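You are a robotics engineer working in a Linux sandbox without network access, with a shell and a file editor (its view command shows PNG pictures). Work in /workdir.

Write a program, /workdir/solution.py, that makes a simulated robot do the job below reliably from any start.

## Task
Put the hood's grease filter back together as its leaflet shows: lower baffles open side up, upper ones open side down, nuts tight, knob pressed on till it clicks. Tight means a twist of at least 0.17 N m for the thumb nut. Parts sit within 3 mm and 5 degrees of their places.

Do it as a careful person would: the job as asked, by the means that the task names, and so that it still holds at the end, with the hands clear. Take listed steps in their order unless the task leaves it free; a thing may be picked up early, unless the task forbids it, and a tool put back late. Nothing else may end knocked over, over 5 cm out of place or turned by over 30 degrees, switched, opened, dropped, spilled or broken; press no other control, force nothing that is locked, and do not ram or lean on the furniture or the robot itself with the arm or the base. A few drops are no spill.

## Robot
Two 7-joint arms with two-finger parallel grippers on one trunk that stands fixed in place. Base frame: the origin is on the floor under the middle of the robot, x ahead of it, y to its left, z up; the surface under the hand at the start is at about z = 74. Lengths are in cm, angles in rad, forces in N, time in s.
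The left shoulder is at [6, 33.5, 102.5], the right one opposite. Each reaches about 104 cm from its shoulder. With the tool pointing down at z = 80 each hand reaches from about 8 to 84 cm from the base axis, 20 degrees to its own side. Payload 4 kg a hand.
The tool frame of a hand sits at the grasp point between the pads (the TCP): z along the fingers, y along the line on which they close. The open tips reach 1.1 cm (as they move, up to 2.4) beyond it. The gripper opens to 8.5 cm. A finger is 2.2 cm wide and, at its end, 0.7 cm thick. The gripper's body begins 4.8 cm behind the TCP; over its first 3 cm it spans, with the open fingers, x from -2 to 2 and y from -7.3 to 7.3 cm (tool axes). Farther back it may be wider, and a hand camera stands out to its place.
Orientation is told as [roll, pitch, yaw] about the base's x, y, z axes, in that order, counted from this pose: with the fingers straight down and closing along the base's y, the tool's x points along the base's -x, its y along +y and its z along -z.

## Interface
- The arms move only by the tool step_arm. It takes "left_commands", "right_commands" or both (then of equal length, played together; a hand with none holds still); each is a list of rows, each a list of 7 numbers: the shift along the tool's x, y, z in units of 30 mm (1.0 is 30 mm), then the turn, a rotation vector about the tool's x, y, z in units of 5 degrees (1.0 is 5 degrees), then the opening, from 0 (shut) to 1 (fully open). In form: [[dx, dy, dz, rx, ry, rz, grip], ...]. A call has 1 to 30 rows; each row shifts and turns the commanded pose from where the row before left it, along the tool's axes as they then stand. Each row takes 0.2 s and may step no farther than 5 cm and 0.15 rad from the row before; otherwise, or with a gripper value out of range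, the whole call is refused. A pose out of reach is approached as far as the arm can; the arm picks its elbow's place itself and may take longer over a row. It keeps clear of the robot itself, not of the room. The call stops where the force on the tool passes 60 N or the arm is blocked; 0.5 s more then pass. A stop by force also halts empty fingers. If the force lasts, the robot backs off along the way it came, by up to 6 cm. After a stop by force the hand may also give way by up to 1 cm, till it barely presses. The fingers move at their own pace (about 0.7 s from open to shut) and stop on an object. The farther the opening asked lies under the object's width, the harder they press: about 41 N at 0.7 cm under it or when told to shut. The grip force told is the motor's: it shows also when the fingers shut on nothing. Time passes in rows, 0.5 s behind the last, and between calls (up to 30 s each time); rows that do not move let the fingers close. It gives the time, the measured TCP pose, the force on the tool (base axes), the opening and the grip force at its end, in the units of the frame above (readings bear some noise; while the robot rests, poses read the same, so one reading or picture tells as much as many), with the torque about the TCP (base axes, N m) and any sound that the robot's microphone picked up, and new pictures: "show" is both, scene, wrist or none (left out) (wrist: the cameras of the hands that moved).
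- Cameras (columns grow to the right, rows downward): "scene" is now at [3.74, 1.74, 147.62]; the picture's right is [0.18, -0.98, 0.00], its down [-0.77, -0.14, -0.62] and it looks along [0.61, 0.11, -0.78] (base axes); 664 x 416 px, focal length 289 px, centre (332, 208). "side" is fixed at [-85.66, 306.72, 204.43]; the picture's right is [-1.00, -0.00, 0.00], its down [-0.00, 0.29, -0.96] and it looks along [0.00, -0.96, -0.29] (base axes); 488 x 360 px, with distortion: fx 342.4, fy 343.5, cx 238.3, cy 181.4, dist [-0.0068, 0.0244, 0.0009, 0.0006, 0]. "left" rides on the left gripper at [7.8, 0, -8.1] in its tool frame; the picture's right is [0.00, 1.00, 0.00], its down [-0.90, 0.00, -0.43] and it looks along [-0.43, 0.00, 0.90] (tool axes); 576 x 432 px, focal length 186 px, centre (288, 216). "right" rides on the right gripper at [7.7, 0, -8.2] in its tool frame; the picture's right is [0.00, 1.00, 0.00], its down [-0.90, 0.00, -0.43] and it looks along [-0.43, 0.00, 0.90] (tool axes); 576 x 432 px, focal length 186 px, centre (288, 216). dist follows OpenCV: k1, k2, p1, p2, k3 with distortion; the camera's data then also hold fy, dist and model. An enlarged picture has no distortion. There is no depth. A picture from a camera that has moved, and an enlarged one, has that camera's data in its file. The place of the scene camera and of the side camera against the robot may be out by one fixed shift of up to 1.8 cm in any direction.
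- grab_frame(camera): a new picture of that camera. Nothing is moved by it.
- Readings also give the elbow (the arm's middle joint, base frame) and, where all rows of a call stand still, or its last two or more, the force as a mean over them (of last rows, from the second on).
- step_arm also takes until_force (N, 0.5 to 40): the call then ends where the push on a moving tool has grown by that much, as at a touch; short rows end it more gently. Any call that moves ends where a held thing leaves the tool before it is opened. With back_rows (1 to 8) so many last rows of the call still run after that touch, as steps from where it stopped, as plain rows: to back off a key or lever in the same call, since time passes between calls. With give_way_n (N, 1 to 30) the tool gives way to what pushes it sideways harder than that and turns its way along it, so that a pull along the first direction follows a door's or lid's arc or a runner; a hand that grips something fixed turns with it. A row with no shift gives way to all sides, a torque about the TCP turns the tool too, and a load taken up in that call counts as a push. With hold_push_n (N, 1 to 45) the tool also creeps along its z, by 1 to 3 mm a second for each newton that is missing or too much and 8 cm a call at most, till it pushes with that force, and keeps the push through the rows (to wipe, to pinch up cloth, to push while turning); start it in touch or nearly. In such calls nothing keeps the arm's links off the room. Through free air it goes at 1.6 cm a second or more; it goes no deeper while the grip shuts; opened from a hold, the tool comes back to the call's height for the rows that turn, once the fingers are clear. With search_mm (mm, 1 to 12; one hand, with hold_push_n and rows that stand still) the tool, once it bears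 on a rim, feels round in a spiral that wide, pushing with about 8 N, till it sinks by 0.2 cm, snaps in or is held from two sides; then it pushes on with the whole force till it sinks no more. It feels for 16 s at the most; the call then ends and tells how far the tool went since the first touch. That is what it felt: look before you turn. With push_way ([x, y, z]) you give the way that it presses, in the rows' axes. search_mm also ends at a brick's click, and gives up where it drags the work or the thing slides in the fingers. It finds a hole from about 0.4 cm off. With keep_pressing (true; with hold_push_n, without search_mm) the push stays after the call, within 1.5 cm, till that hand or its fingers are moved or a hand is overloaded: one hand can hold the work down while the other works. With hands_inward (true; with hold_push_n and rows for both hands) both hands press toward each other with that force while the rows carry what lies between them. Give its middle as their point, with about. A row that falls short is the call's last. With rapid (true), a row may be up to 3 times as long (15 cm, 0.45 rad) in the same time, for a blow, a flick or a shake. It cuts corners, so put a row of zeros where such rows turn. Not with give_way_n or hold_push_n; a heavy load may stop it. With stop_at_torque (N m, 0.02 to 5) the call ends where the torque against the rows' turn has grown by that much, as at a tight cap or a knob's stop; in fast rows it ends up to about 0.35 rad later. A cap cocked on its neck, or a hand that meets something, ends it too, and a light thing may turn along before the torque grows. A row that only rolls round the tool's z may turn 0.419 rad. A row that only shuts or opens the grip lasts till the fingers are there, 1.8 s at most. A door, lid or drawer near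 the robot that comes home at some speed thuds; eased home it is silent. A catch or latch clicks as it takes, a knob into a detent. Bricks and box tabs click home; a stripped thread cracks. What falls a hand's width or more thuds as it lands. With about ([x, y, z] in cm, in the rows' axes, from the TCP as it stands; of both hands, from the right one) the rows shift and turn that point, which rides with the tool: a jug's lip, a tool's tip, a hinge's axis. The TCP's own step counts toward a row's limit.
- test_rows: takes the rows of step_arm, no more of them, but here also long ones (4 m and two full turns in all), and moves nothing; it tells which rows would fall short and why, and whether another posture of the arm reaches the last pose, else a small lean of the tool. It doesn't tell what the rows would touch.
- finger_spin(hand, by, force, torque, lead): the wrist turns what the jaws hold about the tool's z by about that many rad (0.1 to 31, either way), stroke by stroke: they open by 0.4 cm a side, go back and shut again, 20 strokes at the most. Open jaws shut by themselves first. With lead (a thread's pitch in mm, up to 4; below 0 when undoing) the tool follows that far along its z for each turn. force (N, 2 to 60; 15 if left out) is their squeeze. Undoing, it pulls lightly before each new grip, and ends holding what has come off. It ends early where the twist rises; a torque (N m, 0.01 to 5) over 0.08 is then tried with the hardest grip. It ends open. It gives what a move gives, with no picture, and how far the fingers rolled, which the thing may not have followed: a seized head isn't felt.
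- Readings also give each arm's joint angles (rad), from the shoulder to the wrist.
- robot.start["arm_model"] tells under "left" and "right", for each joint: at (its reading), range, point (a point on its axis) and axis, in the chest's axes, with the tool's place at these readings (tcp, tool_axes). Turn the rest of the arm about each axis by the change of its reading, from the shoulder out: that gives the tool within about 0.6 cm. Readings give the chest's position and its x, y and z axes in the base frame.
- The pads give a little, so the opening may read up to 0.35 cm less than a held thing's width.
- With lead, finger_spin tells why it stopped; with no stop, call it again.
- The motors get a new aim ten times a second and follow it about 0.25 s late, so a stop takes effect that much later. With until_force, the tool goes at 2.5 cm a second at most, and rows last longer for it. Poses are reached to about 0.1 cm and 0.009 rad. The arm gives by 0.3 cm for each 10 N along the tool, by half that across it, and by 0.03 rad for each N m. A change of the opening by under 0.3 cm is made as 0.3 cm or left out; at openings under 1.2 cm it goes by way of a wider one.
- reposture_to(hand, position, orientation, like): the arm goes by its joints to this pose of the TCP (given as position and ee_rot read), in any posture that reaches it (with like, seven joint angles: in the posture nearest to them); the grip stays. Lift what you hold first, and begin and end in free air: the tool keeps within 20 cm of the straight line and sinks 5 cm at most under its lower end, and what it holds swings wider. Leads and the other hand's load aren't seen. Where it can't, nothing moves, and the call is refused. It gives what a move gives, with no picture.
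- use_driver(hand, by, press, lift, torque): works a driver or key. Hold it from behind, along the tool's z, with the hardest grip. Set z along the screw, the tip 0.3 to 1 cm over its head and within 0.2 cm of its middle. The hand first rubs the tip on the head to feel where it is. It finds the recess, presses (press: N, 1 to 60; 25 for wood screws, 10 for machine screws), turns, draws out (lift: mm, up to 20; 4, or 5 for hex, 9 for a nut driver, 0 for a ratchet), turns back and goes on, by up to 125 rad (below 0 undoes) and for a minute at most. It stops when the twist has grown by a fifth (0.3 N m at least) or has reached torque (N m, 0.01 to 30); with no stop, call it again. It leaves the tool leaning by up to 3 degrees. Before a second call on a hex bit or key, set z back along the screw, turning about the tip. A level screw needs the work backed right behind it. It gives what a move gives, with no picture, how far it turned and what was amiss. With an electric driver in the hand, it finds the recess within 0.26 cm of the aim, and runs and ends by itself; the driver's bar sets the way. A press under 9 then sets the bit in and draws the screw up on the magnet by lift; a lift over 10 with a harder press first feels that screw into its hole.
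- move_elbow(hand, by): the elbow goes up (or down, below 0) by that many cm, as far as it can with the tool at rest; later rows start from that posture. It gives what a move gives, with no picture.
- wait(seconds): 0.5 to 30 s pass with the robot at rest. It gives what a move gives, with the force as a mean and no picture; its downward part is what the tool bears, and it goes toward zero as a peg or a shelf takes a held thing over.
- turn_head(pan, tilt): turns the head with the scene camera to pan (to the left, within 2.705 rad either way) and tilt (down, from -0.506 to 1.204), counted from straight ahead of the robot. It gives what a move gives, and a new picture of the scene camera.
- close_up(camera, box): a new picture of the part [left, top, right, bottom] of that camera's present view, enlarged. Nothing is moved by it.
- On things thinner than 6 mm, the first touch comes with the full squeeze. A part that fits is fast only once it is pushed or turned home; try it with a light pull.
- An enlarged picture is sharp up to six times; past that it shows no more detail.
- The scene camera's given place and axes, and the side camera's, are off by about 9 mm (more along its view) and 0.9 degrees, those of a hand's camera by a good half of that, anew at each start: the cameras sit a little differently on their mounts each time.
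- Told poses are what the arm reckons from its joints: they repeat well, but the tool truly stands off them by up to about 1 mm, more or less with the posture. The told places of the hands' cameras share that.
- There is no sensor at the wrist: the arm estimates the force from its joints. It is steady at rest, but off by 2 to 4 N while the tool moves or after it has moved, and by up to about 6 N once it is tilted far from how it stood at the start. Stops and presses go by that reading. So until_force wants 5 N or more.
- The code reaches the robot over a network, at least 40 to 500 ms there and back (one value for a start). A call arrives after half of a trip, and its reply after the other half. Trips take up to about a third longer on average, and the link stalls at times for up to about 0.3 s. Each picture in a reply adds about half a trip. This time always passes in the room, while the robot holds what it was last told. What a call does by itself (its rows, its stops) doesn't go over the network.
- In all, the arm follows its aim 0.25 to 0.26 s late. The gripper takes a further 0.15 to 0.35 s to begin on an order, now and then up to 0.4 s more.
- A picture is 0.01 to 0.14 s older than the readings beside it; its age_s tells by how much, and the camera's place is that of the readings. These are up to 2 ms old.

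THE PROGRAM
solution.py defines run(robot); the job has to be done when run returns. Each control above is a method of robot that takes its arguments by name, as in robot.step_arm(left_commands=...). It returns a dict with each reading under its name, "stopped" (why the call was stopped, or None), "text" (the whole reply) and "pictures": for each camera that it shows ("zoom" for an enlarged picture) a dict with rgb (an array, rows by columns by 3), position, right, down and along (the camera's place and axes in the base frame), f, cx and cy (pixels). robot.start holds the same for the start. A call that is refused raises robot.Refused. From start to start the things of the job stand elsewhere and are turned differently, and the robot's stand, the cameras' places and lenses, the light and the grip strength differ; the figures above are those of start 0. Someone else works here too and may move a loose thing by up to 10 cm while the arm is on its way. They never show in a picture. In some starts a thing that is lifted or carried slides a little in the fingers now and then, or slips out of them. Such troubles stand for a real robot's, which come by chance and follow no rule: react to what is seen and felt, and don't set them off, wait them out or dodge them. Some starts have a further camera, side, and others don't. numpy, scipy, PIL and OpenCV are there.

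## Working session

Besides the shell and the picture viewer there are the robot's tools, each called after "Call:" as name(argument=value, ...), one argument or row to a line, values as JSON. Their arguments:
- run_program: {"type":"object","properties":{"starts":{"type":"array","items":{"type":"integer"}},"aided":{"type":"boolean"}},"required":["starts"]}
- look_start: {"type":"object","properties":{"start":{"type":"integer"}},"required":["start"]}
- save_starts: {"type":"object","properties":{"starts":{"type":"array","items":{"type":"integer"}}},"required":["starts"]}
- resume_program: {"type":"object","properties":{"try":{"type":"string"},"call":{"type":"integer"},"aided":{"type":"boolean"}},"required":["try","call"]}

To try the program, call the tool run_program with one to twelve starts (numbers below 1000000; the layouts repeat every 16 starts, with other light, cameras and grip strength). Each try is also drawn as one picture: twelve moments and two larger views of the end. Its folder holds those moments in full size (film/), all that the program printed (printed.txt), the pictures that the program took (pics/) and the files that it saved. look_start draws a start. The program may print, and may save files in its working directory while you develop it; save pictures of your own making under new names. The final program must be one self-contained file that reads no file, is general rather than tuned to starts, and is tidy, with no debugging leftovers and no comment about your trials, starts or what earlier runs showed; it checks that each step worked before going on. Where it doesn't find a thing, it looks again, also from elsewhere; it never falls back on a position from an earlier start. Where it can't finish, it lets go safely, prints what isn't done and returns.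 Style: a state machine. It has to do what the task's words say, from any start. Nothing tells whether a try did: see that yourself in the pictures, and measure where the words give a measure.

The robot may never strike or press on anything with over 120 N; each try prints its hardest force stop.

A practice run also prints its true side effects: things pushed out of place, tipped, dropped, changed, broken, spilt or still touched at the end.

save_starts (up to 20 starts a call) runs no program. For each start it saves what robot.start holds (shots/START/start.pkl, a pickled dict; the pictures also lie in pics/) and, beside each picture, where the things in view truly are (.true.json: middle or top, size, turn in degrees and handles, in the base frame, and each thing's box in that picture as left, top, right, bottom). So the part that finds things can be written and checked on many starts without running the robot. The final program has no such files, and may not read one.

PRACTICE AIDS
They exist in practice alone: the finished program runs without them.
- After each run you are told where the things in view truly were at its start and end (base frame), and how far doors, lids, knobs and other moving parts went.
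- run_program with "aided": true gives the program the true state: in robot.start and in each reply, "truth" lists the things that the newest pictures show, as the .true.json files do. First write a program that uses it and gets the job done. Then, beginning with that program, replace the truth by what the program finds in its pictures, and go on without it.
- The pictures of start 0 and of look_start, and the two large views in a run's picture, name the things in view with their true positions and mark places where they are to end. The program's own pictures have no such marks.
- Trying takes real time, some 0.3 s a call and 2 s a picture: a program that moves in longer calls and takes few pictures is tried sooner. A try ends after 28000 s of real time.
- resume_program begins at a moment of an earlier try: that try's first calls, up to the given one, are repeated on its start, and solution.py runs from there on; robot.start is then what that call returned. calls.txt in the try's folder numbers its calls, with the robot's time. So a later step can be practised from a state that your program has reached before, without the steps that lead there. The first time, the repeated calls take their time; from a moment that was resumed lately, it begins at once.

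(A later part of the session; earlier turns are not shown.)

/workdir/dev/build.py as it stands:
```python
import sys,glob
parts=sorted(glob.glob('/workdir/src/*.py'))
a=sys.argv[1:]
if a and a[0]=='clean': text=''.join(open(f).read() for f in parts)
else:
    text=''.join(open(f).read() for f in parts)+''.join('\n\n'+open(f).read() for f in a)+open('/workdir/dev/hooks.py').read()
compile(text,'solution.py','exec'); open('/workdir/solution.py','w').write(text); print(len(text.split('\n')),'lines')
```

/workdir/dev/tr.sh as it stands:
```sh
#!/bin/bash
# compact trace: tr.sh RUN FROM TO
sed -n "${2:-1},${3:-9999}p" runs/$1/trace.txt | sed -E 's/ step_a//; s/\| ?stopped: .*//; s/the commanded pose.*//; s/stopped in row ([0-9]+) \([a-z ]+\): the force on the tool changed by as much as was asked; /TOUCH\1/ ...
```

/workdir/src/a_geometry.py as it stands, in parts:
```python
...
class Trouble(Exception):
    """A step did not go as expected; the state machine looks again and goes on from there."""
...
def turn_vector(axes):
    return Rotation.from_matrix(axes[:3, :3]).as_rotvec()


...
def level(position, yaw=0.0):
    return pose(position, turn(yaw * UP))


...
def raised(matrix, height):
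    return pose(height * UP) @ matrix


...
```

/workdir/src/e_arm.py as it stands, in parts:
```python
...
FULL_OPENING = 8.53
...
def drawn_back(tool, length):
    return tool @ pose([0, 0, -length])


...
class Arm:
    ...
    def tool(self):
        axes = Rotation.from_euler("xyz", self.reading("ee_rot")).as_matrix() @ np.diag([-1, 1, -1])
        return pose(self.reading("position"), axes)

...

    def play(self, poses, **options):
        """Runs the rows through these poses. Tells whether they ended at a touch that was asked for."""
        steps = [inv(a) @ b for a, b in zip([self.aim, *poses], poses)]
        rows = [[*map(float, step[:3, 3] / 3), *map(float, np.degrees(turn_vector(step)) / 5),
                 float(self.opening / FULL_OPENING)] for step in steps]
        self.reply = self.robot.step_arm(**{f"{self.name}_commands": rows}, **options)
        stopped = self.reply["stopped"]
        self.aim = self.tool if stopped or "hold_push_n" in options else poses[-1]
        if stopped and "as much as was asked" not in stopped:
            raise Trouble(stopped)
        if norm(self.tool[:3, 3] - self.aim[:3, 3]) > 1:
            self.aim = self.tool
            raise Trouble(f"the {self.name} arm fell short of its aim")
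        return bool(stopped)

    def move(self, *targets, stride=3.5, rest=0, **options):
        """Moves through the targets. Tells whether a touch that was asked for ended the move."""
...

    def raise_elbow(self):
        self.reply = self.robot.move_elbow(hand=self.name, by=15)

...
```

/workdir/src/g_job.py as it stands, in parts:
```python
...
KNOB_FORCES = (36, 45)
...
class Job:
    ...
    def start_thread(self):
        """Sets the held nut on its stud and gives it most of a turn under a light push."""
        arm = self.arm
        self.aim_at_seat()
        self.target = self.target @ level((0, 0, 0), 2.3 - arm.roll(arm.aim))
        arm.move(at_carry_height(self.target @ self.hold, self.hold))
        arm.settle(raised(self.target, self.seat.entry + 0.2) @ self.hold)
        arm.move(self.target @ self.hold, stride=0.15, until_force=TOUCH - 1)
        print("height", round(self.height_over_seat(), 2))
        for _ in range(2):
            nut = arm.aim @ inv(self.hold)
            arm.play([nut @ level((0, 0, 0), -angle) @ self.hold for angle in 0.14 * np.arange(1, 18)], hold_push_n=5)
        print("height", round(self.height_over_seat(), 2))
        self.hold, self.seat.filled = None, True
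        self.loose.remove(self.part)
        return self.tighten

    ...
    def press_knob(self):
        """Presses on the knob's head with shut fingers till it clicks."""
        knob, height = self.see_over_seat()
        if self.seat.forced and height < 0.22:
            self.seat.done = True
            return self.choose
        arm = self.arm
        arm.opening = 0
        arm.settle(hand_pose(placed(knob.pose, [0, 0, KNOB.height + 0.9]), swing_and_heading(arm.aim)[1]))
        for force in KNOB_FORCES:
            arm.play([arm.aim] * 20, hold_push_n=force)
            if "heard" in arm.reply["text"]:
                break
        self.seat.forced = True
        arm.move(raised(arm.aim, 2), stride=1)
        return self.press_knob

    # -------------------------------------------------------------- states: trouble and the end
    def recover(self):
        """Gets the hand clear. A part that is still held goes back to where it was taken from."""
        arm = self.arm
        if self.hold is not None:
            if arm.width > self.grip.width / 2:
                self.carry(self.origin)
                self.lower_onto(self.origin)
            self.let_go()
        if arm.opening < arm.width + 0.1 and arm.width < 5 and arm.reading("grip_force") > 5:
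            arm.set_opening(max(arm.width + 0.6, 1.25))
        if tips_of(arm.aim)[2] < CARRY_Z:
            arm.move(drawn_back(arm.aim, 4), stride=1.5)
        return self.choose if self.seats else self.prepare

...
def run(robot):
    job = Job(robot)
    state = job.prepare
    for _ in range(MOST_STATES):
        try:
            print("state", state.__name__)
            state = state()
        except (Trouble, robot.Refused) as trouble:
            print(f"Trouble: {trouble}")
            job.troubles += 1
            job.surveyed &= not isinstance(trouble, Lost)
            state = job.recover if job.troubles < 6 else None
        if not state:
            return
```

```bash
cd /workdir && W=200 dev/tr.sh 013_start8 316 330 && python3 - <<'EOF'
import re
p='src/e_arm.py'; s=open(p).read()
s=s.replace('''    def play(self, poses, **options):
        """Runs the rows through these poses. Tells whether they ended at a touch that was asked for."""
        steps = [inv(a) @ b for a, b in zip([self.aim, *poses], poses)]
        rows = [[*map(float, step[:3, 3] / 3), *map(float, np.degrees(turn_vector(step)) / 5),
                 float(self.opening / FULL_OPENING)] for step in steps]
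        self.reply = self.robot.step_arm(**{f"{self.name}_commands": rows}, **options)
        stopped = self.reply["stopped"]
        self.aim = self.tool if stopped or "hold_push_n" in options else poses[-1]
        if stopped and "as much as was asked" not in stopped:
            raise Trouble(stopped)
        if norm(self.tool[:3, 3] - self.aim[:3, 3]) > 1:
            self.aim = self.tool
            raise Trouble(f"the {self.name} arm fell short of its aim")
        return bool(stopped)
''','''    def run_rows(self, poses, **options):
        """Runs the rows through these poses and goes on from where the tool then is. Tells whether they ended
        at a touch that was asked for."""
        steps = [inv(a) @ b for a, b in zip([self.aim, *poses], poses)]
        rows = [[*map(float, step[:3, 3] / 3), *map(float, np.degrees(turn_vector(step)) / 5),
                 float(self.opening / FULL_OPENING)] for step in steps]
        self.reply = self.robot.step_arm(**{f"{self.name}_commands": rows}, **options)
        self.aim, stopped = self.tool, self.reply["stopped"]
        if stopped and "as much as was asked" not in stopped:
            raise Trouble(stopped)
        return bool(stopped)

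    def play(self, poses, **options):
        """Like run_rows, but the last pose has to be reached, and stays the aim."""
        if self.run_rows(poses, **options):
            return True
        if norm(self.tool[:3, 3] - poses[-1][:3, 3]) > 1:
            raise Trouble(f"the {self.name} arm fell short of its aim")
        self.aim = poses[-1]
        return False
''')
s=s.replace('''    def raise_elbow(self):''','''    def press(self, force):
        """Pushes along the fingers with this force and draws back. Tells whether a click was heard."""
        self.run_rows([self.aim] * 20, hold_push_n=force)
        heard = "heard" in self.reply["text"]
        self.draw_back()
        return heard

    def draw_back(self):
        self.run_rows([drawn_back(self.aim, length) for length in (1.5, 3, 4.5, 4.5)])

    def raise_elbow(self):''')
open(p,'w').write(s)
p='src/g_job.py'; s=open(p).read()
s=s.replace('''            arm.play([nut @ level((0, 0, 0), -angle) @ self.hold for angle in 0.14 * np.arange(1, 18)], hold_push_n=5)''',
'''            turns = [nut @ level((0, 0, 0), -angle) @ self.hold for angle in 0.14 * np.arange(1, 18)]
            arm.run_rows(turns, hold_push_n=5)''')
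s=s.replace('''        for force in KNOB_FORCES:
            arm.play([arm.aim] * 20, hold_push_n=force)
            if "heard" in arm.reply["text"]:
                break
        self.seat.forced = True
        arm.move(raised(arm.aim, 2), stride=1)
        return self.press_knob
''','''        again, self.seat.forced = self.seat.forced, True
        if not arm.press(KNOB_FORCES[again]):
            raise Trouble("the knob did not click")
        return self.press_knob
''')
s=s.replace("            arm.move(drawn_back(arm.aim, 4), stride=1.5)\n        return self.choose if","            arm.draw_back()\n        return self.choose if")
s=s.replace("job.troubles < 6","job.troubles < 9")
open(p,'w').write(s)
EOF
python3 dev/build.py
```

```text
state press_knob
  [226] t=759.3 r n=13  p=[60.89,-12.62,83.74] r=[-0.004,0,-2.567] F=[-0.1,1.7,0.5] w=3.64 
    fit#92 v58 FRAME q=0.80 at [60.831,-1.11,75.148,-0.001,0,0.005] d=[0.036,0.002,-0.052,-0.001,0,0.001]
    fit#93 v59 KNOB q=0.92 at [60.88,-12.703,77.525,-0.002,-0.001,0.005] d=[-0.006,0.006,-0.059,-0.002,-0.001,0]
over seat [-0.01  0.01  0.14] 0.002
  [229] t=761.9 r n=2  p=[60.92,-12.68,83.17] r=[-0.004,0,-2.567] F=[-1.7,0.6,0.9] w=0.0 g=26.0 
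  [230] t=766.5 r n=20 {'hold_push_n': 36} p=[60.96,-12.63,82.48] r=[0.002,0.007,-2.567] F=[-10,-4.1,36.0] w=0.0 g=25.2 heard: snap
  [231] t=767.7 r n=3  p=[60.99,-12.64,82.5] r=[0.002,0.003,-2.569] F=[-1.1,0.4,5.7] w=0.0 g=24.6 
Trouble: the right arm fell short of its aim
state recover
  [232] t=769.2 r n=1  p=[60.94,-12.68,82.53] r=[0.004,0.005,-2.569] F=[-1.0,0.5,4.7] w=1.22 
  [233] t=770.4 r n=3  p=[60.85,-12.67,86.31] r=[0.002,0.003,-2.569] F=[-1.0,0,0.4] w=1.29 
state choose
state press_knob
  [234] t=772.8 r n=5  p=[60.81,-12.71,83.55] r=[-0.002,-0.002,-2.569] F=[-2.0,1.2,3.0] w=3.57 
1422 lines
```

Call:
run_program(
  starts=[1,5,9,12,14,26],
  aided=true,
)

```text
start 1: the program ran to its end; ended at 1523 s after 495 calls; force stops 0; side effects: none; picture: runs/014_start1/film.png
truly, at the start (base frame, cm): filter frame middle [69.5, 1.1, 77.2], turned -89.0 degrees; baffle middle [68.9, 18.6, 75.8], turned -89.0 degrees; baffle middle [68.8, 24.2, 75.8], turned -89.0 degrees; baffle middle [68.7, 29.8, 75.8], turned -89.0 degrees; baffle middle [68.7, 35.4, 75.8], turned -89.0 degrees; baffle middle [68.6, 41.0, 75.8], turned -89.0 degrees; baffle middle [69.2, -16.4, 75.8], turned 91.0 degrees; baffle middle [69.3, -22.2, 75.8], turned 91.0 degrees; baffle middle [69.3, -28.0, 75.8], turned 91.0 degrees; baffle middle [69.4, -33.8, 75.8], turned 91.0 degrees; clamp bar middle [55.1, 15.9, 75.6], turned -89.0 degrees; clamp bar middle [55.4, -14.1, 75.6], turned -89.0 degrees; thumb nut middle [42.8, 15.4, 74.7], turned -55.0 degrees; thumb nut middle [41.0, 0.4, 74.7], turned -8.0 degrees; thumb nut middle [49.9, -6.1, 75.9], turned -89.0 degrees; thumb nut middle [48.8, -15.4, 75.9], turned 39.0 degrees
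truly, at the end (base frame, cm): filter frame middle [69.5, 1.1, 77.2], turned -89.0 degrees; baffle middle [69.6, -7.4, 76.2], turned -89.0 degrees; baffle middle [69.3, 9.5, 76.2], turned -89.0 degrees; baffle middle [69.5, -3.1, 76.2], turned -89.0 degrees; baffle middle [69.5, 1.1, 76.2], turned -89.0 degrees; baffle middle [69.4, 5.3, 76.2], turned -89.0 degrees; baffle middle [69.4, 7.4, 76.8], turned 91.0 degrees; baffle middle [69.5, 3.2, 76.8], turned 91.0 degrees; baffle middle [69.5, -1.1, 76.8], turned 91.0 degrees; baffle middle [69.6, -5.2, 76.8], turned 91.0 degrees; clamp bar middle [78.3, 1.3, 77.9], turned -89.0 degrees; clamp bar middle [60.6, 1.0, 77.9], turned -89.0 degrees; thumb nut middle [78.1, 12.8, 79.0], turned 32.0 degrees; thumb nut middle [60.8, -10.6, 79.0], turned 88.0 degrees; thumb nut middle [60.5, 12.6, 79.0], turned 67.0 degrees; thumb nut middle [78.4, -10.4, 79.0], turned 143.0 degrees
Trouble: stopped in row 5 (right hand): the held thing left the tool; the commanded pose is now the measured one
Done: the filter is together.
real time 1732 cpu 92

start 5: the program ran to its end; ended at 1517 s after 510 calls; force stops 0; side effects: none; picture: runs/014_start5/film.png
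truly, at the start (base frame, cm): filter frame middle [70.5, 1.5, 77.2], turned -90.0 degrees; baffle middle [70.0, 19.0, 75.8], turned -90.0 degrees; baffle middle [70.0, 24.6, 75.8], turned -90.0 degrees; baffle middle [70.0, 30.2, 75.8], turned -90.0 degrees; baffle middle [70.0, 35.8, 75.8], turned -90.0 degrees; baffle middle [70.4, 43.6, 75.8], turned 77.0 degrees; baffle middle [70.0, -16.0, 75.8], turned 90.0 degrees; baffle middle [70.0, -21.8, 75.8], turned 90.0 degrees; baffle middle [70.0, -27.6, 75.8], turned 90.0 degrees; baffle middle [70.0, -33.4, 75.8], turned 90.0 degrees; clamp bar middle [56.2, 16.5, 75.6], turned -90.0 degrees; clamp bar middle [56.2, -13.5, 75.6], turned -90.0 degrees; thumb nut middle [50.8, 8.5, 75.9], turned -90.0 degrees; thumb nut middle [44.0, 11.5, 74.7], turned -78.0 degrees; thumb nut middle [44.3, -2.3, 74.7], turned -4.0 degrees; thumb nut middle [51.2, -15.2, 75.9], turned 56.0 degrees
truly, at the end (base frame, cm): filter frame middle [69.9, 1.1, 77.2], turned -91.0 degrees; baffle middle [69.7, -7.3, 76.2], turned -91.0 degrees; baffle middle [70.0, 9.5, 76.2], turned -91.0 degrees; baffle middle [69.9, -3.1, 76.2], turned -91.0 degrees; baffle middle [69.8, 1.2, 76.2], turned -91.0 degrees; baffle middle [69.9, 5.4, 76.2], turned 89.0 degrees; baffle middle [69.9, 7.5, 76.8], turned 89.0 degrees; baffle middle [69.9, 3.3, 76.8], turned 89.0 degrees; baffle middle [69.9, -0.9, 76.8], turned 89.0 degrees; baffle middle [69.8, -5.1, 76.8], turned 89.0 degrees; clamp bar middle [61.2, 1.2, 77.9], turned -91.0 degrees; clamp bar middle [78.7, 1.0, 77.9], turned -91.0 degrees; thumb nut middle [61.2, 12.8, 79.0], turned 47.0 degrees; thumb nut middle [78.8, 12.6, 79.0], turned 36.0 degrees; thumb nut middle [60.9,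 -10.4, 79.0], turned 88.0 degrees; thumb nut middle [78.5, -10.6, 79.0], turned 165.0 degrees
Trouble: the thumb nut has moved
solution.py:347: RuntimeWarning: overflow encountered in square
  scores = (1 / (1 + misses ** 2)).mean(axis=1) - 0.003 * (steps ** 2)[:, spread > 0].sum(axis=1)
Trouble: the thumb nut is not where it was
Done: the filter is together.
real time 1670 cpu 104

start 9: the program ran to its end; ended at 1701 s after 534 calls; force stops 0; side effects: none; picture: runs/014_start9/film.png
truly, at the start (base frame, cm): filter frame middle [75.5, 6.5, 77.2], turned -90.0 degrees; baffle middle [75.0, 24.0, 75.8], turned -90.0 degrees; baffle middle [75.0, 29.6, 75.8], turned -90.0 degrees; baffle middle [75.0, 35.2, 75.8], turned -90.0 degrees; baffle middle [75.0, 40.8, 75.8], turned -90.0 degrees; baffle middle [68.9, 50.2, 75.8], turned 88.0 degrees; baffle middle [75.0, -11.0, 75.8], turned 90.0 degrees; baffle middle [75.0, -16.8, 75.8], turned 90.0 degrees; baffle middle [75.0, -22.6, 75.8], turned 90.0 degrees; baffle middle [75.0, -28.4, 75.8], turned 90.0 degrees; clamp bar middle [61.2, 21.5, 75.6], turned -90.0 degrees; clamp bar middle [61.2, -8.5, 75.6], turned -90.0 degrees; thumb nut middle [47.2, 18.8, 74.7], turned -54.0 degrees; thumb nut middle [45.9, 12.8, 74.7], turned -97.0 degrees; thumb nut middle [46.3, 1.0, 74.7], turned 31.0 degrees; thumb nut middle [51.8, -5.6, 75.2], turned -107.0 degrees
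truly, at the end (base frame, cm): filter frame middle [75.0, 6.1, 77.2], turned -91.0 degrees; baffle middle [74.9, -2.3, 76.2], turned -91.0 degrees; baffle middle [75.1, 14.5, 76.2], turned -90.0 degrees; baffle middle [75.0, 1.9, 76.2], turned -91.0 degrees; baffle middle [75.1, 6.2, 76.2], turned -91.0 degrees; baffle middle [75.1, 10.3, 76.2], turned 90.0 degrees; baffle middle [75.2, 12.4, 76.8], turned 89.0 degrees; baffle middle [75.0, 8.2, 76.8], turned 90.0 degrees; baffle middle [75.0, 4.0, 76.8], turned 89.0 degrees; baffle middle [75.0, -0.1, 76.8], turned 89.0 degrees; clamp bar middle [66.2, 6.2, 77.9], turned -91.0 degrees; clamp bar middle [83.9, 6.1, 77.9], turned -91.0 degrees; thumb nut middle [84.0, 17.6, 79.0], turned 59.0 degrees; thumb nut middle [66.4, 17.9, 79.0], turned 12.0 degrees; thumb nut middle [66.1, -5.3, 79.0], turned 111.0 degrees; thumb nut middle [83.7, -5.6, 79.0], turned 60.0 degrees
Trouble: stopped in row 8 (left hand): the held thing left the tool; the commanded pose is now the measured one
Trouble: the lower baffle is not where it was
Done: the filter is together.
real time 1741 cpu 103

start 12: the program ran to its end; ended at 1610 s after 550 calls; force stops 0; side effects: none; picture: runs/014_start12/film.png
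truly, at the start (base frame, cm): filter frame middle [70.5, 1.5, 77.2], turned -90.0 degrees; baffle middle [70.0, 19.0, 75.8], turned -90.0 degrees; baffle middle [70.0, 24.6, 75.8], turned -90.0 degrees; baffle middle [70.0, 30.2, 75.8], turned -90.0 degrees; baffle middle [70.0, 35.8, 75.8], turned -90.0 degrees; baffle middle [69.5, 47.0, 75.4], turned 98.0 degrees; baffle middle [70.0, -16.0, 75.8], turned 90.0 degrees; baffle middle [70.0, -21.8, 75.8], turned 90.0 degrees; baffle middle [70.0, -27.6, 75.8], turned 90.0 degrees; baffle middle [70.0, -33.4, 75.8], turned 90.0 degrees; clamp bar middle [56.2, 16.5, 75.6], turned -90.0 degrees; clamp bar middle [56.2, -13.5, 75.6], turned -90.0 degrees; thumb nut middle [41.0, -6.1, 74.7], turned -12.0 degrees; thumb nut middle [42.9, 0.8, 74.7], turned 108.0 degrees; thumb nut middle [44.3, 8.7, 74.7], turned 133.0 degrees; thumb nut middle [48.7, -10.0, 75.9], turned 124.0 degrees
truly, at the end (base frame, cm): filter frame middle [70.3, 1.2, 77.2], turned -91.0 degrees; baffle middle [70.2, -7.2, 76.2], turned -91.0 degrees; baffle middle [70.5, 9.6, 76.2], turned -91.0 degrees; baffle middle [70.2, -3.0, 76.2], turned -91.0 degrees; baffle middle [70.3, 1.2, 76.2], turned -91.0 degrees; baffle middle [70.4, 5.4, 76.2], turned 89.0 degrees; baffle middle [70.5, 7.6, 76.8], turned 89.0 degrees; baffle middle [70.4, 3.4, 76.8], turned 89.0 degrees; baffle middle [70.3, -0.8, 76.8], turned 89.0 degrees; baffle middle [70.2, -5.1, 76.8], turned 89.0 degrees; clamp bar middle [61.5, 1.4, 77.9], turned -91.0 degrees; clamp bar middle [79.1, 1.1, 77.9], turned -91.0 degrees; thumb nut middle [61.7, 13.0, 79.0], turned 115.0 degrees; thumb nut middle [79.3, 12.7, 79.0], turned -118.0 degrees; thumb nut middle [78.9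, -10.5, 79.0], turned -140.0 degrees; thumb nut middle [61.3, -10.2, 79.0], turned -98.0 degrees
Trouble: stopped in row 5 (right hand): the held thing left the tool; the commanded pose is now the measured one
Trouble: stopped in row 7 (left hand): the held thing left the tool; the commanded pose is now the measured one
Trouble: the frame is not where it was
Done: the filter is together.
real time 1774 cpu 109

start 14: the program ran to its end; ended at 1641 s after 493 calls; force stops 0; side effects: none; picture: runs/014_start14/film.png
truly, at the start (base frame, cm): filter frame middle [70.5, 1.5, 77.2], turned -90.0 degrees; baffle middle [70.0, 19.0, 75.8], turned -90.0 degrees; baffle middle [70.0, 24.6, 75.8], turned -90.0 degrees; baffle middle [70.0, 30.2, 75.8], turned -90.0 degrees; baffle middle [70.0, 35.8, 75.8], turned -90.0 degrees; baffle middle [70.0, 46.4, 75.6], turned 118.0 degrees; baffle middle [70.0, -16.0, 75.8], turned 90.0 degrees; baffle middle [70.0, -21.8, 75.8], turned 90.0 degrees; baffle middle [70.0, -27.6, 75.8], turned 90.0 degrees; baffle middle [70.0, -33.4, 75.8], turned 90.0 degrees; clamp bar middle [56.2, 16.5, 75.6], turned -90.0 degrees; clamp bar middle [56.2, -13.5, 75.6], turned -90.0 degrees; thumb nut middle [41.8, -3.2, 74.7], turned 164.0 degrees; thumb nut middle [43.8, 10.6, 74.7], turned 4.0 degrees; thumb nut middle [43.0, 5.3, 74.7], turned 45.0 degrees; thumb nut middle [46.5, -13.1, 75.1], turned 63.0 degrees
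truly, at the end (base frame, cm): filter frame middle [70.0, 1.2, 77.2], turned -90.0 degrees; baffle middle [70.0, -7.2, 76.2], turned -90.0 degrees; baffle middle [70.0, 9.6, 76.2], turned -91.0 degrees; baffle middle [70.0, -3.0, 76.2], turned -90.0 degrees; baffle middle [70.0, 1.2, 76.2], turned -90.0 degrees; baffle middle [70.1, 5.4, 76.2], turned 90.0 degrees; baffle middle [70.0, 7.6, 76.8], turned 90.0 degrees; baffle middle [70.0, 3.4, 76.8], turned 90.0 degrees; baffle middle [70.0, -0.9, 76.8], turned 89.0 degrees; baffle middle [70.0, -5.1, 76.8], turned 90.0 degrees; clamp bar middle [78.8, 1.2, 77.9], turned -90.0 degrees; clamp bar middle [61.3, 1.3, 77.9], turned -90.0 degrees; thumb nut middle [78.8, -10.4, 79.0], turned -107.0 degrees; thumb nut middle [78.9, 12.8, 79.0], turned 115.0 degrees; thumb nut middle [61.2, -10.4, 79.0], turned 138.0 degrees; thumb nut middle [61.3, 12.8, 79.0], turned -95.0 degrees
Done: the filter is together.
real time 1694 cpu 94

start 26: the program ran to its end; ended at 1705 s after 563 calls; force stops 0; side effects: none; picture: runs/014_start26/film.png
truly, at the start (base frame, cm): filter frame middle [75.2, 0.2, 77.2], turned -89.0 degrees; baffle middle [52.8, 26.3, 75.8], turned -14.0 degrees; baffle middle [74.4, 23.3, 75.8], turned -89.0 degrees; baffle middle [74.3, 28.9, 75.8], turned -89.0 degrees; baffle middle [74.2, 34.5, 75.8], turned -89.0 degrees; baffle middle [74.2, 40.1, 75.8], turned -89.0 degrees; baffle middle [75.0, -17.3, 75.8], turned 91.0 degrees; baffle middle [75.0, -23.1, 75.8], turned 91.0 degrees; baffle middle [75.1, -28.9, 75.8], turned 91.0 degrees; baffle middle [75.2, -34.7, 75.8], turned 91.0 degrees; clamp bar middle [60.7, 15.0, 75.6], turned -89.0 degrees;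 clamp bar middle [61.1, -15.0, 75.6], turned -89.0 degrees; thumb nut middle [55.4, 6.9, 75.9], turned -89.0 degrees; thumb nut middle [55.3, 13.9, 75.9], turned -89.0 degrees; thumb nut middle [48.4, 9.2, 74.7], turned 87.0 degrees; thumb nut middle [51.2, -12.1, 75.2], turned -89.0 degrees
truly, at the end (base frame, cm): filter frame middle [61.8, 0.1, 77.2], turned -90.0 degrees; baffle middle [61.8, 8.5, 76.2], turned -91.0 degrees; baffle middle [61.8, -8.3, 76.2], turned -91.0 degrees; baffle middle [61.8, -4.1, 76.2], turned -90.0 degrees; baffle middle [61.8, 0.1, 76.2], turned -91.0 degrees; baffle middle [61.9, 4.3, 76.2], turned -90.0 degrees; baffle middle [61.8, 6.4, 76.8], turned 89.0 degrees; baffle middle [61.9, 2.2, 76.8], turned 89.0 degrees; baffle middle [61.8, -2.0, 76.8], turned 89.0 degrees; baffle middle [61.8, -6.2, 76.8], turned 89.0 degrees; clamp bar middle [53.0, 0.2, 77.9], turned -91.0 degrees; clamp bar middle [70.6, 0.0, 77.9], turned -91.0 degrees; thumb nut middle [49.7, -8.3, 74.7], turned -63.0 degrees; thumb nut middle [53.0, -11.4, 79.0], turned -82.0 degrees; thumb nut middle [70.7, 11.7, 79.0], turned -161.0 degrees; thumb nut middle [70.6, -11.5, 79.0], turned 140.0 degrees
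Trouble: the clamp bar is not where it was
Trouble: no thumb nut was found
Trouble: the thumb nut can't be gripped where it lies
Trouble: the thumb nut is not where it was
Trouble: the thumb nut is not where it was
Trouble: the thumb nut can't be gripped where it lies
Trouble: the thumb nut is not where it was
Trouble: the thumb nut is not where it was
Trouble: the thumb nut is not where it was
real time 1711 cpu 228
```

```bash
cd /workdir && for r in 014_start26; do echo == $r; grep -n "Trouble\|^loose\|grip " runs/$r/trace.txt | grep -v "step_a" | cut -c1-600; done
```

```text
== 014_start26
62:loose [('lower b', [52.9, 26.3, 75.2]), ('lower b', [74.3, 40.0, 75.2]), ('upper b', [75.3, -34.6, 75.2]), ('upper b', [75.3, -28.8, 75.2]), ('lower b', [74.4, 28.8, 75.2]), ('upper b', [75.2, -17.1, 75.2]), ('upper b', [75.3, -23.0, 75.2]), ('lower b', [74.4, 34.6, 75.2]), ('lower b', [74.5, 23.5, 75.2]), ('clamp b', [60.8, 15.0, 75.2]), ('clamp b', [61.3, -15.0, 75.2]), ('thumb n', [55.5, 15.0, 75.2]), ('thumb n', [55.8, 8.0, 75.2]), ('thumb n', [49.0, 9.0, 74.0]), ('thumb n', [51.5, -11.0, 75.2]), ('knob', [48.0, -3.8, 74.0])]
67:grip clamp bar left 0 1.78 [42.8 15.  74. ]
87:grip clamp bar right 0 1.78 [ 61.2 -29.9  75.2]
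108:grip thumb nut left 0.0 2.461133912304118 [37.4 13.9 74. ]
127:grip thumb nut left 0.0 2.461133912304118 [42.  -2.1 74. ]
149:grip thumb nut left 1.3 2.461133912304118 [ 47.4 -12.   74. ]
186:grip lower baffle left 1.7 0.15 [62.  -8.4 75.7]
221:grip lower baffle left 1.5 0.15 [61.9  8.4 75.7]
251:grip lower baffle left 0.2 3.0 [62.  -4.2 75.6]
282:grip lower baffle left 0 3.0 [61.9 -0.  75.7]
312:grip lower baffle left 0 3.0 [61.9  4.2 75.7]
342:grip upper baffle right 0.2 3.0 [61.9  6.3 76.2]
371:grip upper baffle right 0.2 3.0 [61.8  2.2 76.2]
400:grip upper baffle right 0 3.0 [61.9 -2.  76.3]
430:grip upper baffle right 0 3.0 [61.9 -6.1 76.3]
459:grip clamp bar right 0.2 1.78 [70.8  0.3 77.4]
496:Trouble: the clamp bar is not where it was
527:loose [('clamp b', [43.0, 6.9, 74.0]), ('thumb n', [49.0, 9.0, 74.0]), ('thumb n', [47.8, -11.0, 74.0]), ('thumb n', [38.2, 13.5, 74.0]), ('knob', [48.0, -3.8, 74.0])]
532:grip clamp bar left 0 1.78 [53.1  0.2 77.4]
577:grip thumb nut right 0.0 2.461133912304118 [ 70.8 -11.3  78.3]
613:grip thumb nut left 0.0 2.461133912304118 [70.9 11.6 78.3]
649:grip thumb nut right 0.0 2.461133912304118 [ 53.1 -11.4  78.3]
682:Trouble: no thumb nut was found
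712:loose [('thumb n', [71.0, 16.5, 75.2]), ('thumb n', [51.0, -15.8, 74.0]), ('thumb n', [49.2, -7.2, 74.0]), ('thumb n', [70.5, -17.0, 75.2]), ('thumb n', [53.0, -17.0, 75.2]), ('knob', [48.2, -4.0, 74.0])]
717:Trouble: the thumb nut can't be gripped where it lies
737:Trouble: the thumb nut is not where it was
788:loose [('thumb n', [53.0, -15.2, 75.2]), ('thumb n', [70.5, -15.8, 75.2]), ('thumb n', [71.0, 16.2, 75.2]), ('thumb n', [49.5, -7.0, 74.0]), ('knob', [48.2, -4.0, 74.0])]
808:Trouble: the thumb nut is not where it was
859:loose [('thumb n', [72.0, -15.0, 75.2]), ('thumb n', [72.5, 15.8, 75.2]), ('thumb n', [52.5, -15.0, 75.2]), ('thumb n', [49.5, -7.0, 74.0]), ('knob', [48.2, -4.0, 74.0])]
867:Trouble: the thumb nut can't be gripped where it lies
888:Trouble: the thumb nut is not where it was
960:loose [('thumb n', [53.0, -15.2, 75.2]), ('thumb n', [70.5, -15.8, 75.2]), ('thumb n', [71.0, 16.2, 75.2]), ('thumb n', [49.5, -7.0, 74.0]), ('knob', [48.2, -4.2, 74.0])]
980:Trouble: the thumb nut is not where it was
1010:loose [('thumb n', [70.5, -15.2, 75.2]), ('thumb n', [53.0, -15.0, 75.2]), ('thumb n', [71.0, 16.8, 75.2]), ('thumb n', [49.2, -7.2, 74.0]), ('knob', [48.2, -4.0, 74.0])]
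1030:Trouble: the thumb nut is not where it was
```

View /workdir/runs/014_start1/film.png

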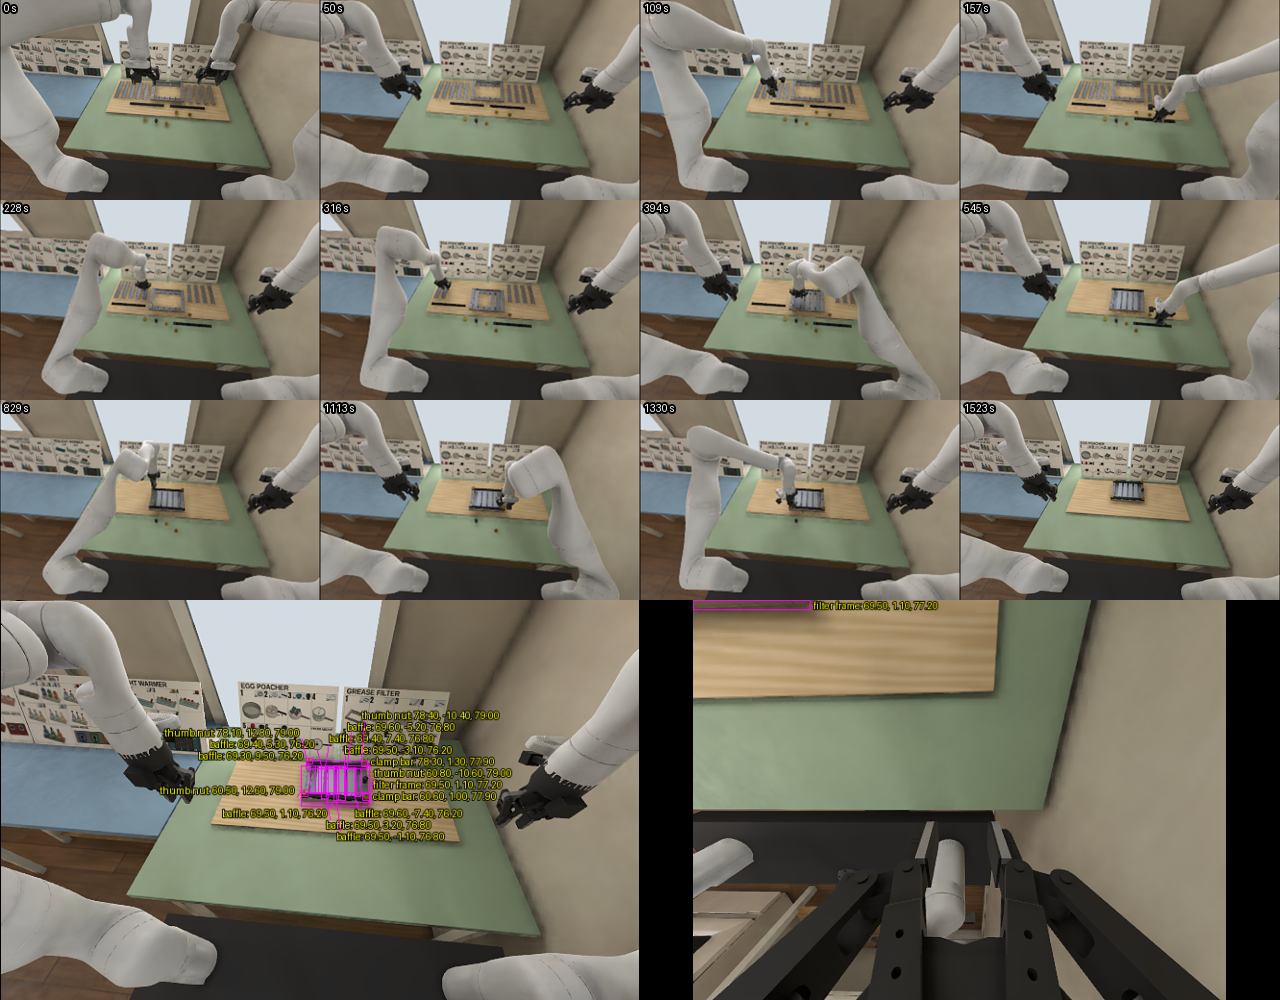

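```bash
cd /workdir && W=200 dev/tr.sh 014_start26 120 166; echo ...; W=200 dev/tr.sh 014_start26 484 545
```

```text
  [81] t=194.4 l n=1  p=[37.46,13.81,76.67] r=[0.002,0.003,2.356] F=[-0.5,-1.1,-0.6] w=2.97 
  [82] t=195.8 l n=3  p=[37.42,13.81,79.73] r=[0.002,0.005,2.356] F=[0.4,-0.8,-1.8] w=2.97 
state choose
state pick_up
  [83] t=197.0 l n=2  p=[37.42,13.83,84.46] r=[0.002,0.007,2.356] F=[0.2,-0.9,0] w=2.97 
  [84] t=200.6 l n=12  p=[49.02,8.05,85.01] r=[0.004,0.152,3.14] F=[-1.5,-1.8,-0.7] w=5.04 
    fit#46 v22 NUT q=1.00 at [55.514,6.933,75.162,0,0,0] d=[-0.236,-1.067,-0.038,0,0,0]
grip thumb nut left 0.0 2.461133912304118 [42.  -2.1 74. ]
  [86] t=204.3 l n=9  p=[55.52,6.93,82.43] r=[-0.002,0.007,2.753] F=[0,-1.3,-0.9] w=3.75 
    fit#47 v23 NUT q=0.99 at [55.458,6.946,75.154,0,0,-0.393] d=[-0.056,-0.009,-0.008,0,0,0]
  [88] t=206.3 l n=3  p=[55.45,7.02,79.76] r=[-0.002,0.005,2.752] F=[0.2,-1.7,-0.1] w=3.75 
  [89] t=207.4 l n=2  p=[55.44,6.95,79.65] r=[0.003,-0.002,2.752] F=[0.9,-0.6,-0.1] w=3.75 
  [90] t=209.0 l n=4 {'uf': 9} p=[55.5,6.91,77.89] r=[0.003,-0.003,2.752] F=[-0.1,-2.0,-0.1] w=3.75 
  [91] t=210.4 l n=1  p=[55.49,6.92,77.85] r=[0.003,-0.002,2.752] F=[-0.1,-2.4,1.0] w=2.49 g=42.1 
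  [92] t=212.1 l n=5  p=[55.52,6.86,83.26] r=[0.003,-0.002,2.752] F=[0,-2.9,-2.7] w=2.49 g=42.1 
  [93] t=214.7 l n=9  p=[42.06,-2.07,83.27] r=[0.004,0,2.36] F=[-0.6,-1.9,-2.0] w=2.49 g=41.9 
state set_down
    fit#48 v24 NUT q=0.98 at [42.012,-2.001,80.575,-0.004,0.003,-0.782] d=[-0.082,0.026,0.055,-0.001,0.001,0]
  [95] t=216.8 l n=4  p=[42.09,-2.19,77.78] r=[0.002,0,2.36] F=[-0.6,-1.5,-1.0] w=2.49 g=41.7 
  [96] t=218.3 l n=6 {'uf': 7} p=[42.09,-2.18,77.55] r=[0.003,0,2.361] F=[0.6,-1.9,0] w=2.49 g=42.0 TOUCH4
  [97] t=219.9 l n=1  p=[42.09,-2.18,77.55] r=[0.003,0,2.361] F=[0.7,-2.1,-0.2] w=2.97 
  [98] t=221.2 l n=2  p=[42.08,-2.2,80.55] r=[0.003,0,2.361] F=[-1.7,-0.8,0.2] w=2.97 
state choose
state pick_up
  [99] t=225.9 l n=15  p=[35.23,37.01,106.37] r=[0.002,0.001,3.135] F=[-0.5,-1.9,-0.7] w=2.97 
  [100] t=230.1 r n=15  p=[44.79,-11.01,84.92] r=[0,0.147,3.135] F=[-0.2,-1.0,-0.2] w=5.01 
    fit#49 v25 NUT q=0.38 at [51.126,-11.604,75.203,0,0,0] d=[-0.374,-0.604,0.003,0,0,0]
    fit#50 v25 NUT q=0.34 at [51.587,-12.087,73.992,0,0,0] d=[0.087,-1.087,-0.008,0,0,0]
    fit#51 v25 NUT q=0.96 at [51.915,-12.024,75.408,0.022,-1.535,0.004] d=[0.45,-1.023,0.501,0.012,-0.535,0]
grip thumb nut left 1.3 2.461133912304118 [ 47.4 -12.   74. ]
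  [102] t=235.1 r n=11  p=[34.9,-36.87,106.45] r=[-0.004,0.003,3.138] F=[-0.6,-0.3,0.3] w=5.01 
  [103] t=239.7 l n=11  p=[41.3,6.42,92.16] r=[0.002,0.646,-3.135] F=[-0.3,-0.9,-0.8] w=3.75 
  [104] t=243.3 l n=10  p=[45.29,-12.11,78.86] r=[-0.004,1.037,-3.129] F=[-0.2,0.2,0.5] w=3.75 
    fit#52 v26 NUT q=0.96 at [51.916,-12.019,75.261,0.02,-1.58,0.019] d=[-0.147,0.005,-0.006,0.009,-0.044,0]
  [106] t=245.2 l n=3  p=[47.52,-12.11,77.09] r=[0.005,1.077,-3.114] F=[0.8,0.4,0.6] w=3.75 
  [107] t=246.7 l n=3 {'uf': 9} p=[49.19,-12.03,76.25] r=[0.005,1.077,-3.114] F=[-0.1,-1.0,0.7] w=3.75 
  [108] t=248.1 l n=1  p=[49.15,-12.17,76.25] r=[0.003,1.086,-3.115] F=[-0.1,-0.7,-0.9] w=2.41 g=42.1 
  [109] t=249.8 l n=5  p=[49.06,-12.05,81.46] r=[0.004,1.084,-3.115] F=[0.6,0.1,-0.2] w=2.41 g=41.8 
  [110] t=252.9 l n=11  p=[48.37,-11.65,83.12] r=[0.29,0.136,-2.66] F=[-0.7,-2.0,-0.2] w=2.41 g=41.8 
  [111] t=255.7 l n=10  p=[48.09,-11.31,83.29] r=[0.004,-0.501,-2.363] F=[-1.0,0,0.3] w=2.41 g=41.3 
state set_down
    fit#53 v27 NUT q=0.93 at [47.323,-12.103,80.529,-0.009,0.009,0.78] d=[-0.117,-0.014,-0.013,-0.001,0.01,0]
  [113] t=257.9 l n=4  p=[48.11,-11.29,77.79] r=[0,-0.491,-2.363] F=[-0.8,-1.0,-0.7] w=2.41 g=41.2 
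  [114] t=259.8 l n=6 {'uf': 7} p=[48.12,-11.27,76.74] r=[0,-0.491,-2.363] F=[-0.4,-0.7,2.7] w=2.41 g=41.9 
  [115] t=261.5 l n=1  p=[48.12,-11.27,76.58] r=[0,-0.491,-2.363] F=[0,-2.0,1.7] w=2.91 
  [116] t=262.6 l n=2  p=[49.2,-10.23,79.23] r=[0,-0.491,-2.363] F=[-0.3,-2.3,-0.2] w=2.91 
state choose
...
    fit#148 v108 FRAME q=0.82 at [61.873,0.247,75.193,0,0.002,0.001] d=[0.003,0.015,-0.007,0,0.002,0.003]
    fit#149 v109 BAR q=0.94 at [70.682,0.215,77.42,0.004,-0.004,1.566] d=[-0.036,0.005,0.013,-0.002,-0.005,-0.006]
stray 0.11 0.9382716049382716
state choose
state pick_up
  [352] t=649.7 r n=17  p=[34.9,-36.89,106.46] r=[0,0.005,-3.138] F=[0.1,-0.5,0.2] w=2.32 
  [353] t=654.7 l n=19  p=[42.78,21.75,87.86] r=[0.004,0.143,1.576] F=[-0.8,-1.0,0.7] w=5.01 
    fit#150 v110 BAR q=0.38 at [42.811,14.73,73.977,0,0,-1.569] d=[0.244,0.034,-0.023,0,0,-0.002]
    fit#151 v110 BAR q=0.50 at [42.817,14.952,73.867,0.017,0,-1.568] d=[0.022,0.041,-0.433,0.011,0.011,-0.002]
    fit#152 v110 BAR q=0.37 at [42.841,14.946,74.837,0.01,0.067,-1.571] d=[0.028,0.065,-0.463,-0.036,0.049,-0.005]
    fit#153 v110 BAR q=0.32 at [42.884,14.968,76.031,0.118,-0.114,-1.567] d=[0.007,0.109,-0.269,0.148,0.002,-0.004]
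    fit#154 v110 BAR q=0.31 at [42.69,15.018,77.541,-0.018,-0.008,-1.569] d=[-0.044,-0.085,0.241,-0.007,-0.017,-0.003]
Trouble: the clamp bar is not where it was
state recover
state choose
state survey
  [355] t=661.3 l n=20  p=[52.22,0.26,101.14] r=[-0.005,0.248,3.135] F=[0.7,-0.2,-1.8] w=8.48 
    fit#155 v111 FRAME q=0.41 at [61.916,-1.832,75.2,0,0,0.005] d=[-2.957,-2.079,0,0,0,0.005]
    fit#156 v111 FRAME q=0.53 at [61.92,0.237,75.2,0,0,0.005] d=[3.047,-0.01,0,0,0,0.005]
    fit#157 v111 FRAME q=0.32 at [63.435,-0.73,75.2,0,0,0.132] d=[-7.438,-0.977,0,0,0,0.132]
    fit#158 v111 FRAME q=0.33 at [59.818,-1.82,75.2,0,0,0] d=[6.945,-2.067,0,0,0,0]
    fit#159 v111 FRAME q=0.45 at [61.89,2.383,75.2,0,0,0.008] d=[-2.983,-6.864,0,0,0,0.008]
    fit#160 v111 FRAME q=0.45 at [61.888,2.383,75.2,0,0,0.008] d=[3.015,-6.864,0,0,0,0.008]
    fit#161 v111 FRAME q=0.28 at [62.97,7.193,75.2,0,0,-0.088] d=[-7.903,-2.054,0,0,0,-0.088]
    fit#162 v111 FRAME q=0.32 at [59.766,6.684,75.2,0,0,0.016] d=[6.893,-2.563,0,0,0,0.016]
    fit#163 v111 FRAME q=0.41 at [61.917,-1.833,75.2,0,0,0.005] d=[-2.956,6.92,0,0,0,0.005]
    fit#164 v111 FRAME q=0.41 at [61.904,-1.845,75.2,0,0,0.003] d=[3.031,6.908,0,0,0,0.003]
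    fit#165 v111 FRAME q=0.31 at [62.799,-2.943,75.2,0,0,-0.021] d=[-8.074,5.81,0,0,0,-0.021]
    fit#166 v111 FRAME q=0.33 at [59.826,-1.824,75.2,0,0,0.001] d=[6.953,6.929,0,0,0,0.001]
    fit#167 v111 FRAME q=0.26 at [62.215,11.154,75.2,0,0,-0.003] d=[-2.658,-7.093,0,0,0,-0.003]
    fit#168 v111 FRAME q=0.27 at [62.137,11.268,75.2,0,0,0.01] d=[3.264,-6.979,0,0,0,0.01]
    fit#169 v111 FRAME q=0.23 at [63.335,11.96,75.2,0,0,-0.154] d=[-7.538,-6.287,0,0,0,-0.154]
    fit#170 v111 FRAME q=0.24 at [45.431,15.749,75.2,0,0,0.094] d=[-7.442,-2.498,0,0,0,0.094]
    fit#171 v111 FRAME q=0.22 at [60.47,-12.766,75.2,0,0,0.104] d=[-4.403,4.987,0,0,0,0.104]
    fit#172 v111 FRAME q=0.27 at [62.316,-11.787,75.2,0,0,0.016] d=[3.443,5.966,0,0,0,0.016]
    fit#173 v111 FRAME q=0.25 at [62.932,-11.094,75.2,0,0,0.097] d=[-7.941,6.659,0,0,0,0.097]
    fit#174 v111 FRAME q=0.21 at [45.979,-16.616,75.2,0,0,0.081] d=[-6.894,1.137,0,0,0,0.081]
  [357] t=672.1 l n=14  p=[71.49,28.62,103.6] r=[-0.005,0.248,3.135] F=[-0.5,-1.6,0] w=8.48 
  [359] t=675.4 l n=11  p=[50.92,22.65,103.75] r=[-0.005,0.047,3.138] F=[1.3,-0.8,-1.6] w=8.48 
  [361] t=678.2 l n=8  p=[35.0,37.04,106.69] r=[-0.002,0.004,-3.141] F=[0.8,0.1,-0.5] w=8.48 
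  [362] t=683.5 r n=15  p=[71.32,-27.21,103.66] r=[0.002,0.251,-3.142] F=[0.1,-1.3,-0.1] w=8.51 
  [364] t=686.8 r n=11  p=[50.85,-21.19,103.66] r=[0.005,0.052,3.14] F=[0.1,-0.7,0.5] w=8.51 
    fit#175 v113 BAR q=0.71 at [42.959,6.948,73.988,0,0.001,-1.575] d=[-0.217,-0.534,-0.012,0,0.001,-0.039]
loose [('clamp b',[43.0,6.9,74.0]),('thumb n',[49.0,9.0,74.0]),('thumb n',[47.8,-11.0,74.0]),('thumb n',[38.2,13.5,74.0]),('knob',[48.0,-3.8,74.0])]
state choose
state pick_up
  [366] t=694.9 r n=19  p=[43.0,0.19,87.67] r=[0,0.148,-1.578] F=[-1.0,-1.2,1.0] w=5.04 
    fit#176 v116 BAR q=0.98 at [42.833,7.015,74.056,-0.001,0,-1.577] d=[-0.067,-0.126,0.056,0,-0.001,-0.002]
grip clamp bar left 0 1.78 [53.1  0.2 77.4]
  [368] t=700.0 r n=16  p=[34.82,-36.89,106.54] r=[0.004,0.003,3.142] F=[-1.6,-0.3,-0.9] w=5.04 
  [369] t=705.3 l n=19  p=[42.76,8.45,81.35] r=[0.007,0.199,1.565] F=[0.3,-0.9,0.9] w=3.11 
    fit#177 v117 BAR q=0.81 at [42.828,7.015,74.014,0,0,-1.57] d=[0,-0.005,-0.042,0,0.001,0.006]
  [371] t=707.4 l n=3  p=[42.75,8.0,78.69] r=[0.004,0.197,1.572] F=[0.7,-0.9,-0.1] w=3.11 
  [372] t=708.5 l n=2  p=[42.84,7.79,78.55] r=[0.005,0.197,1.572] F=[0.1,-1.5,0.2] w=3.11 
  [373] t=710.1 l n=4 {'uf': 9} p=[42.82,7.37,76.81] r=[0.004,0.197,1.571] F=[0.4,-2.8,0.3] w=3.11 
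  [374] t=711.8 l n=1  p=[42.81,7.41,76.79] r=[0.003,0.195,1.571] F=[0.2,-0.5,0.1] w=1.79 g=41.9 
  [375] t=713.8 l n=6  p=[42.86,7.47,83.34] r=[0.003,0.197,1.571] F=[1.2,-1.5,-1.8] w=1.79 g=41.7 
  [376] t=716.0 l n=7  p=[53.05,0.7,83.29] r=[-0.004,0.201,1.571] F=[-0.2,0.5,-0.9] w=1.79 g=42.6 
state insert
    fit#178 v118 BAR q=0.86 at [53.06,0.167,80.464,0.001,-0.005,-1.57] d=[0.053,-0.002,-0.036,0,-0.001,-0.001]
    fit#179 v119 FRAME q=0.59 at [61.929,0.202,75.227,0,0,0.001] d=[0.009,-0.035,0.027,0,0,-0.004]
  [379] t=718.7 l n=2  p=[53.09,0.68,82.41] r=[-0.004,0.202,1.571] F=[-0.3,-0.6,-2.3] w=1.79 g=41.9 
```

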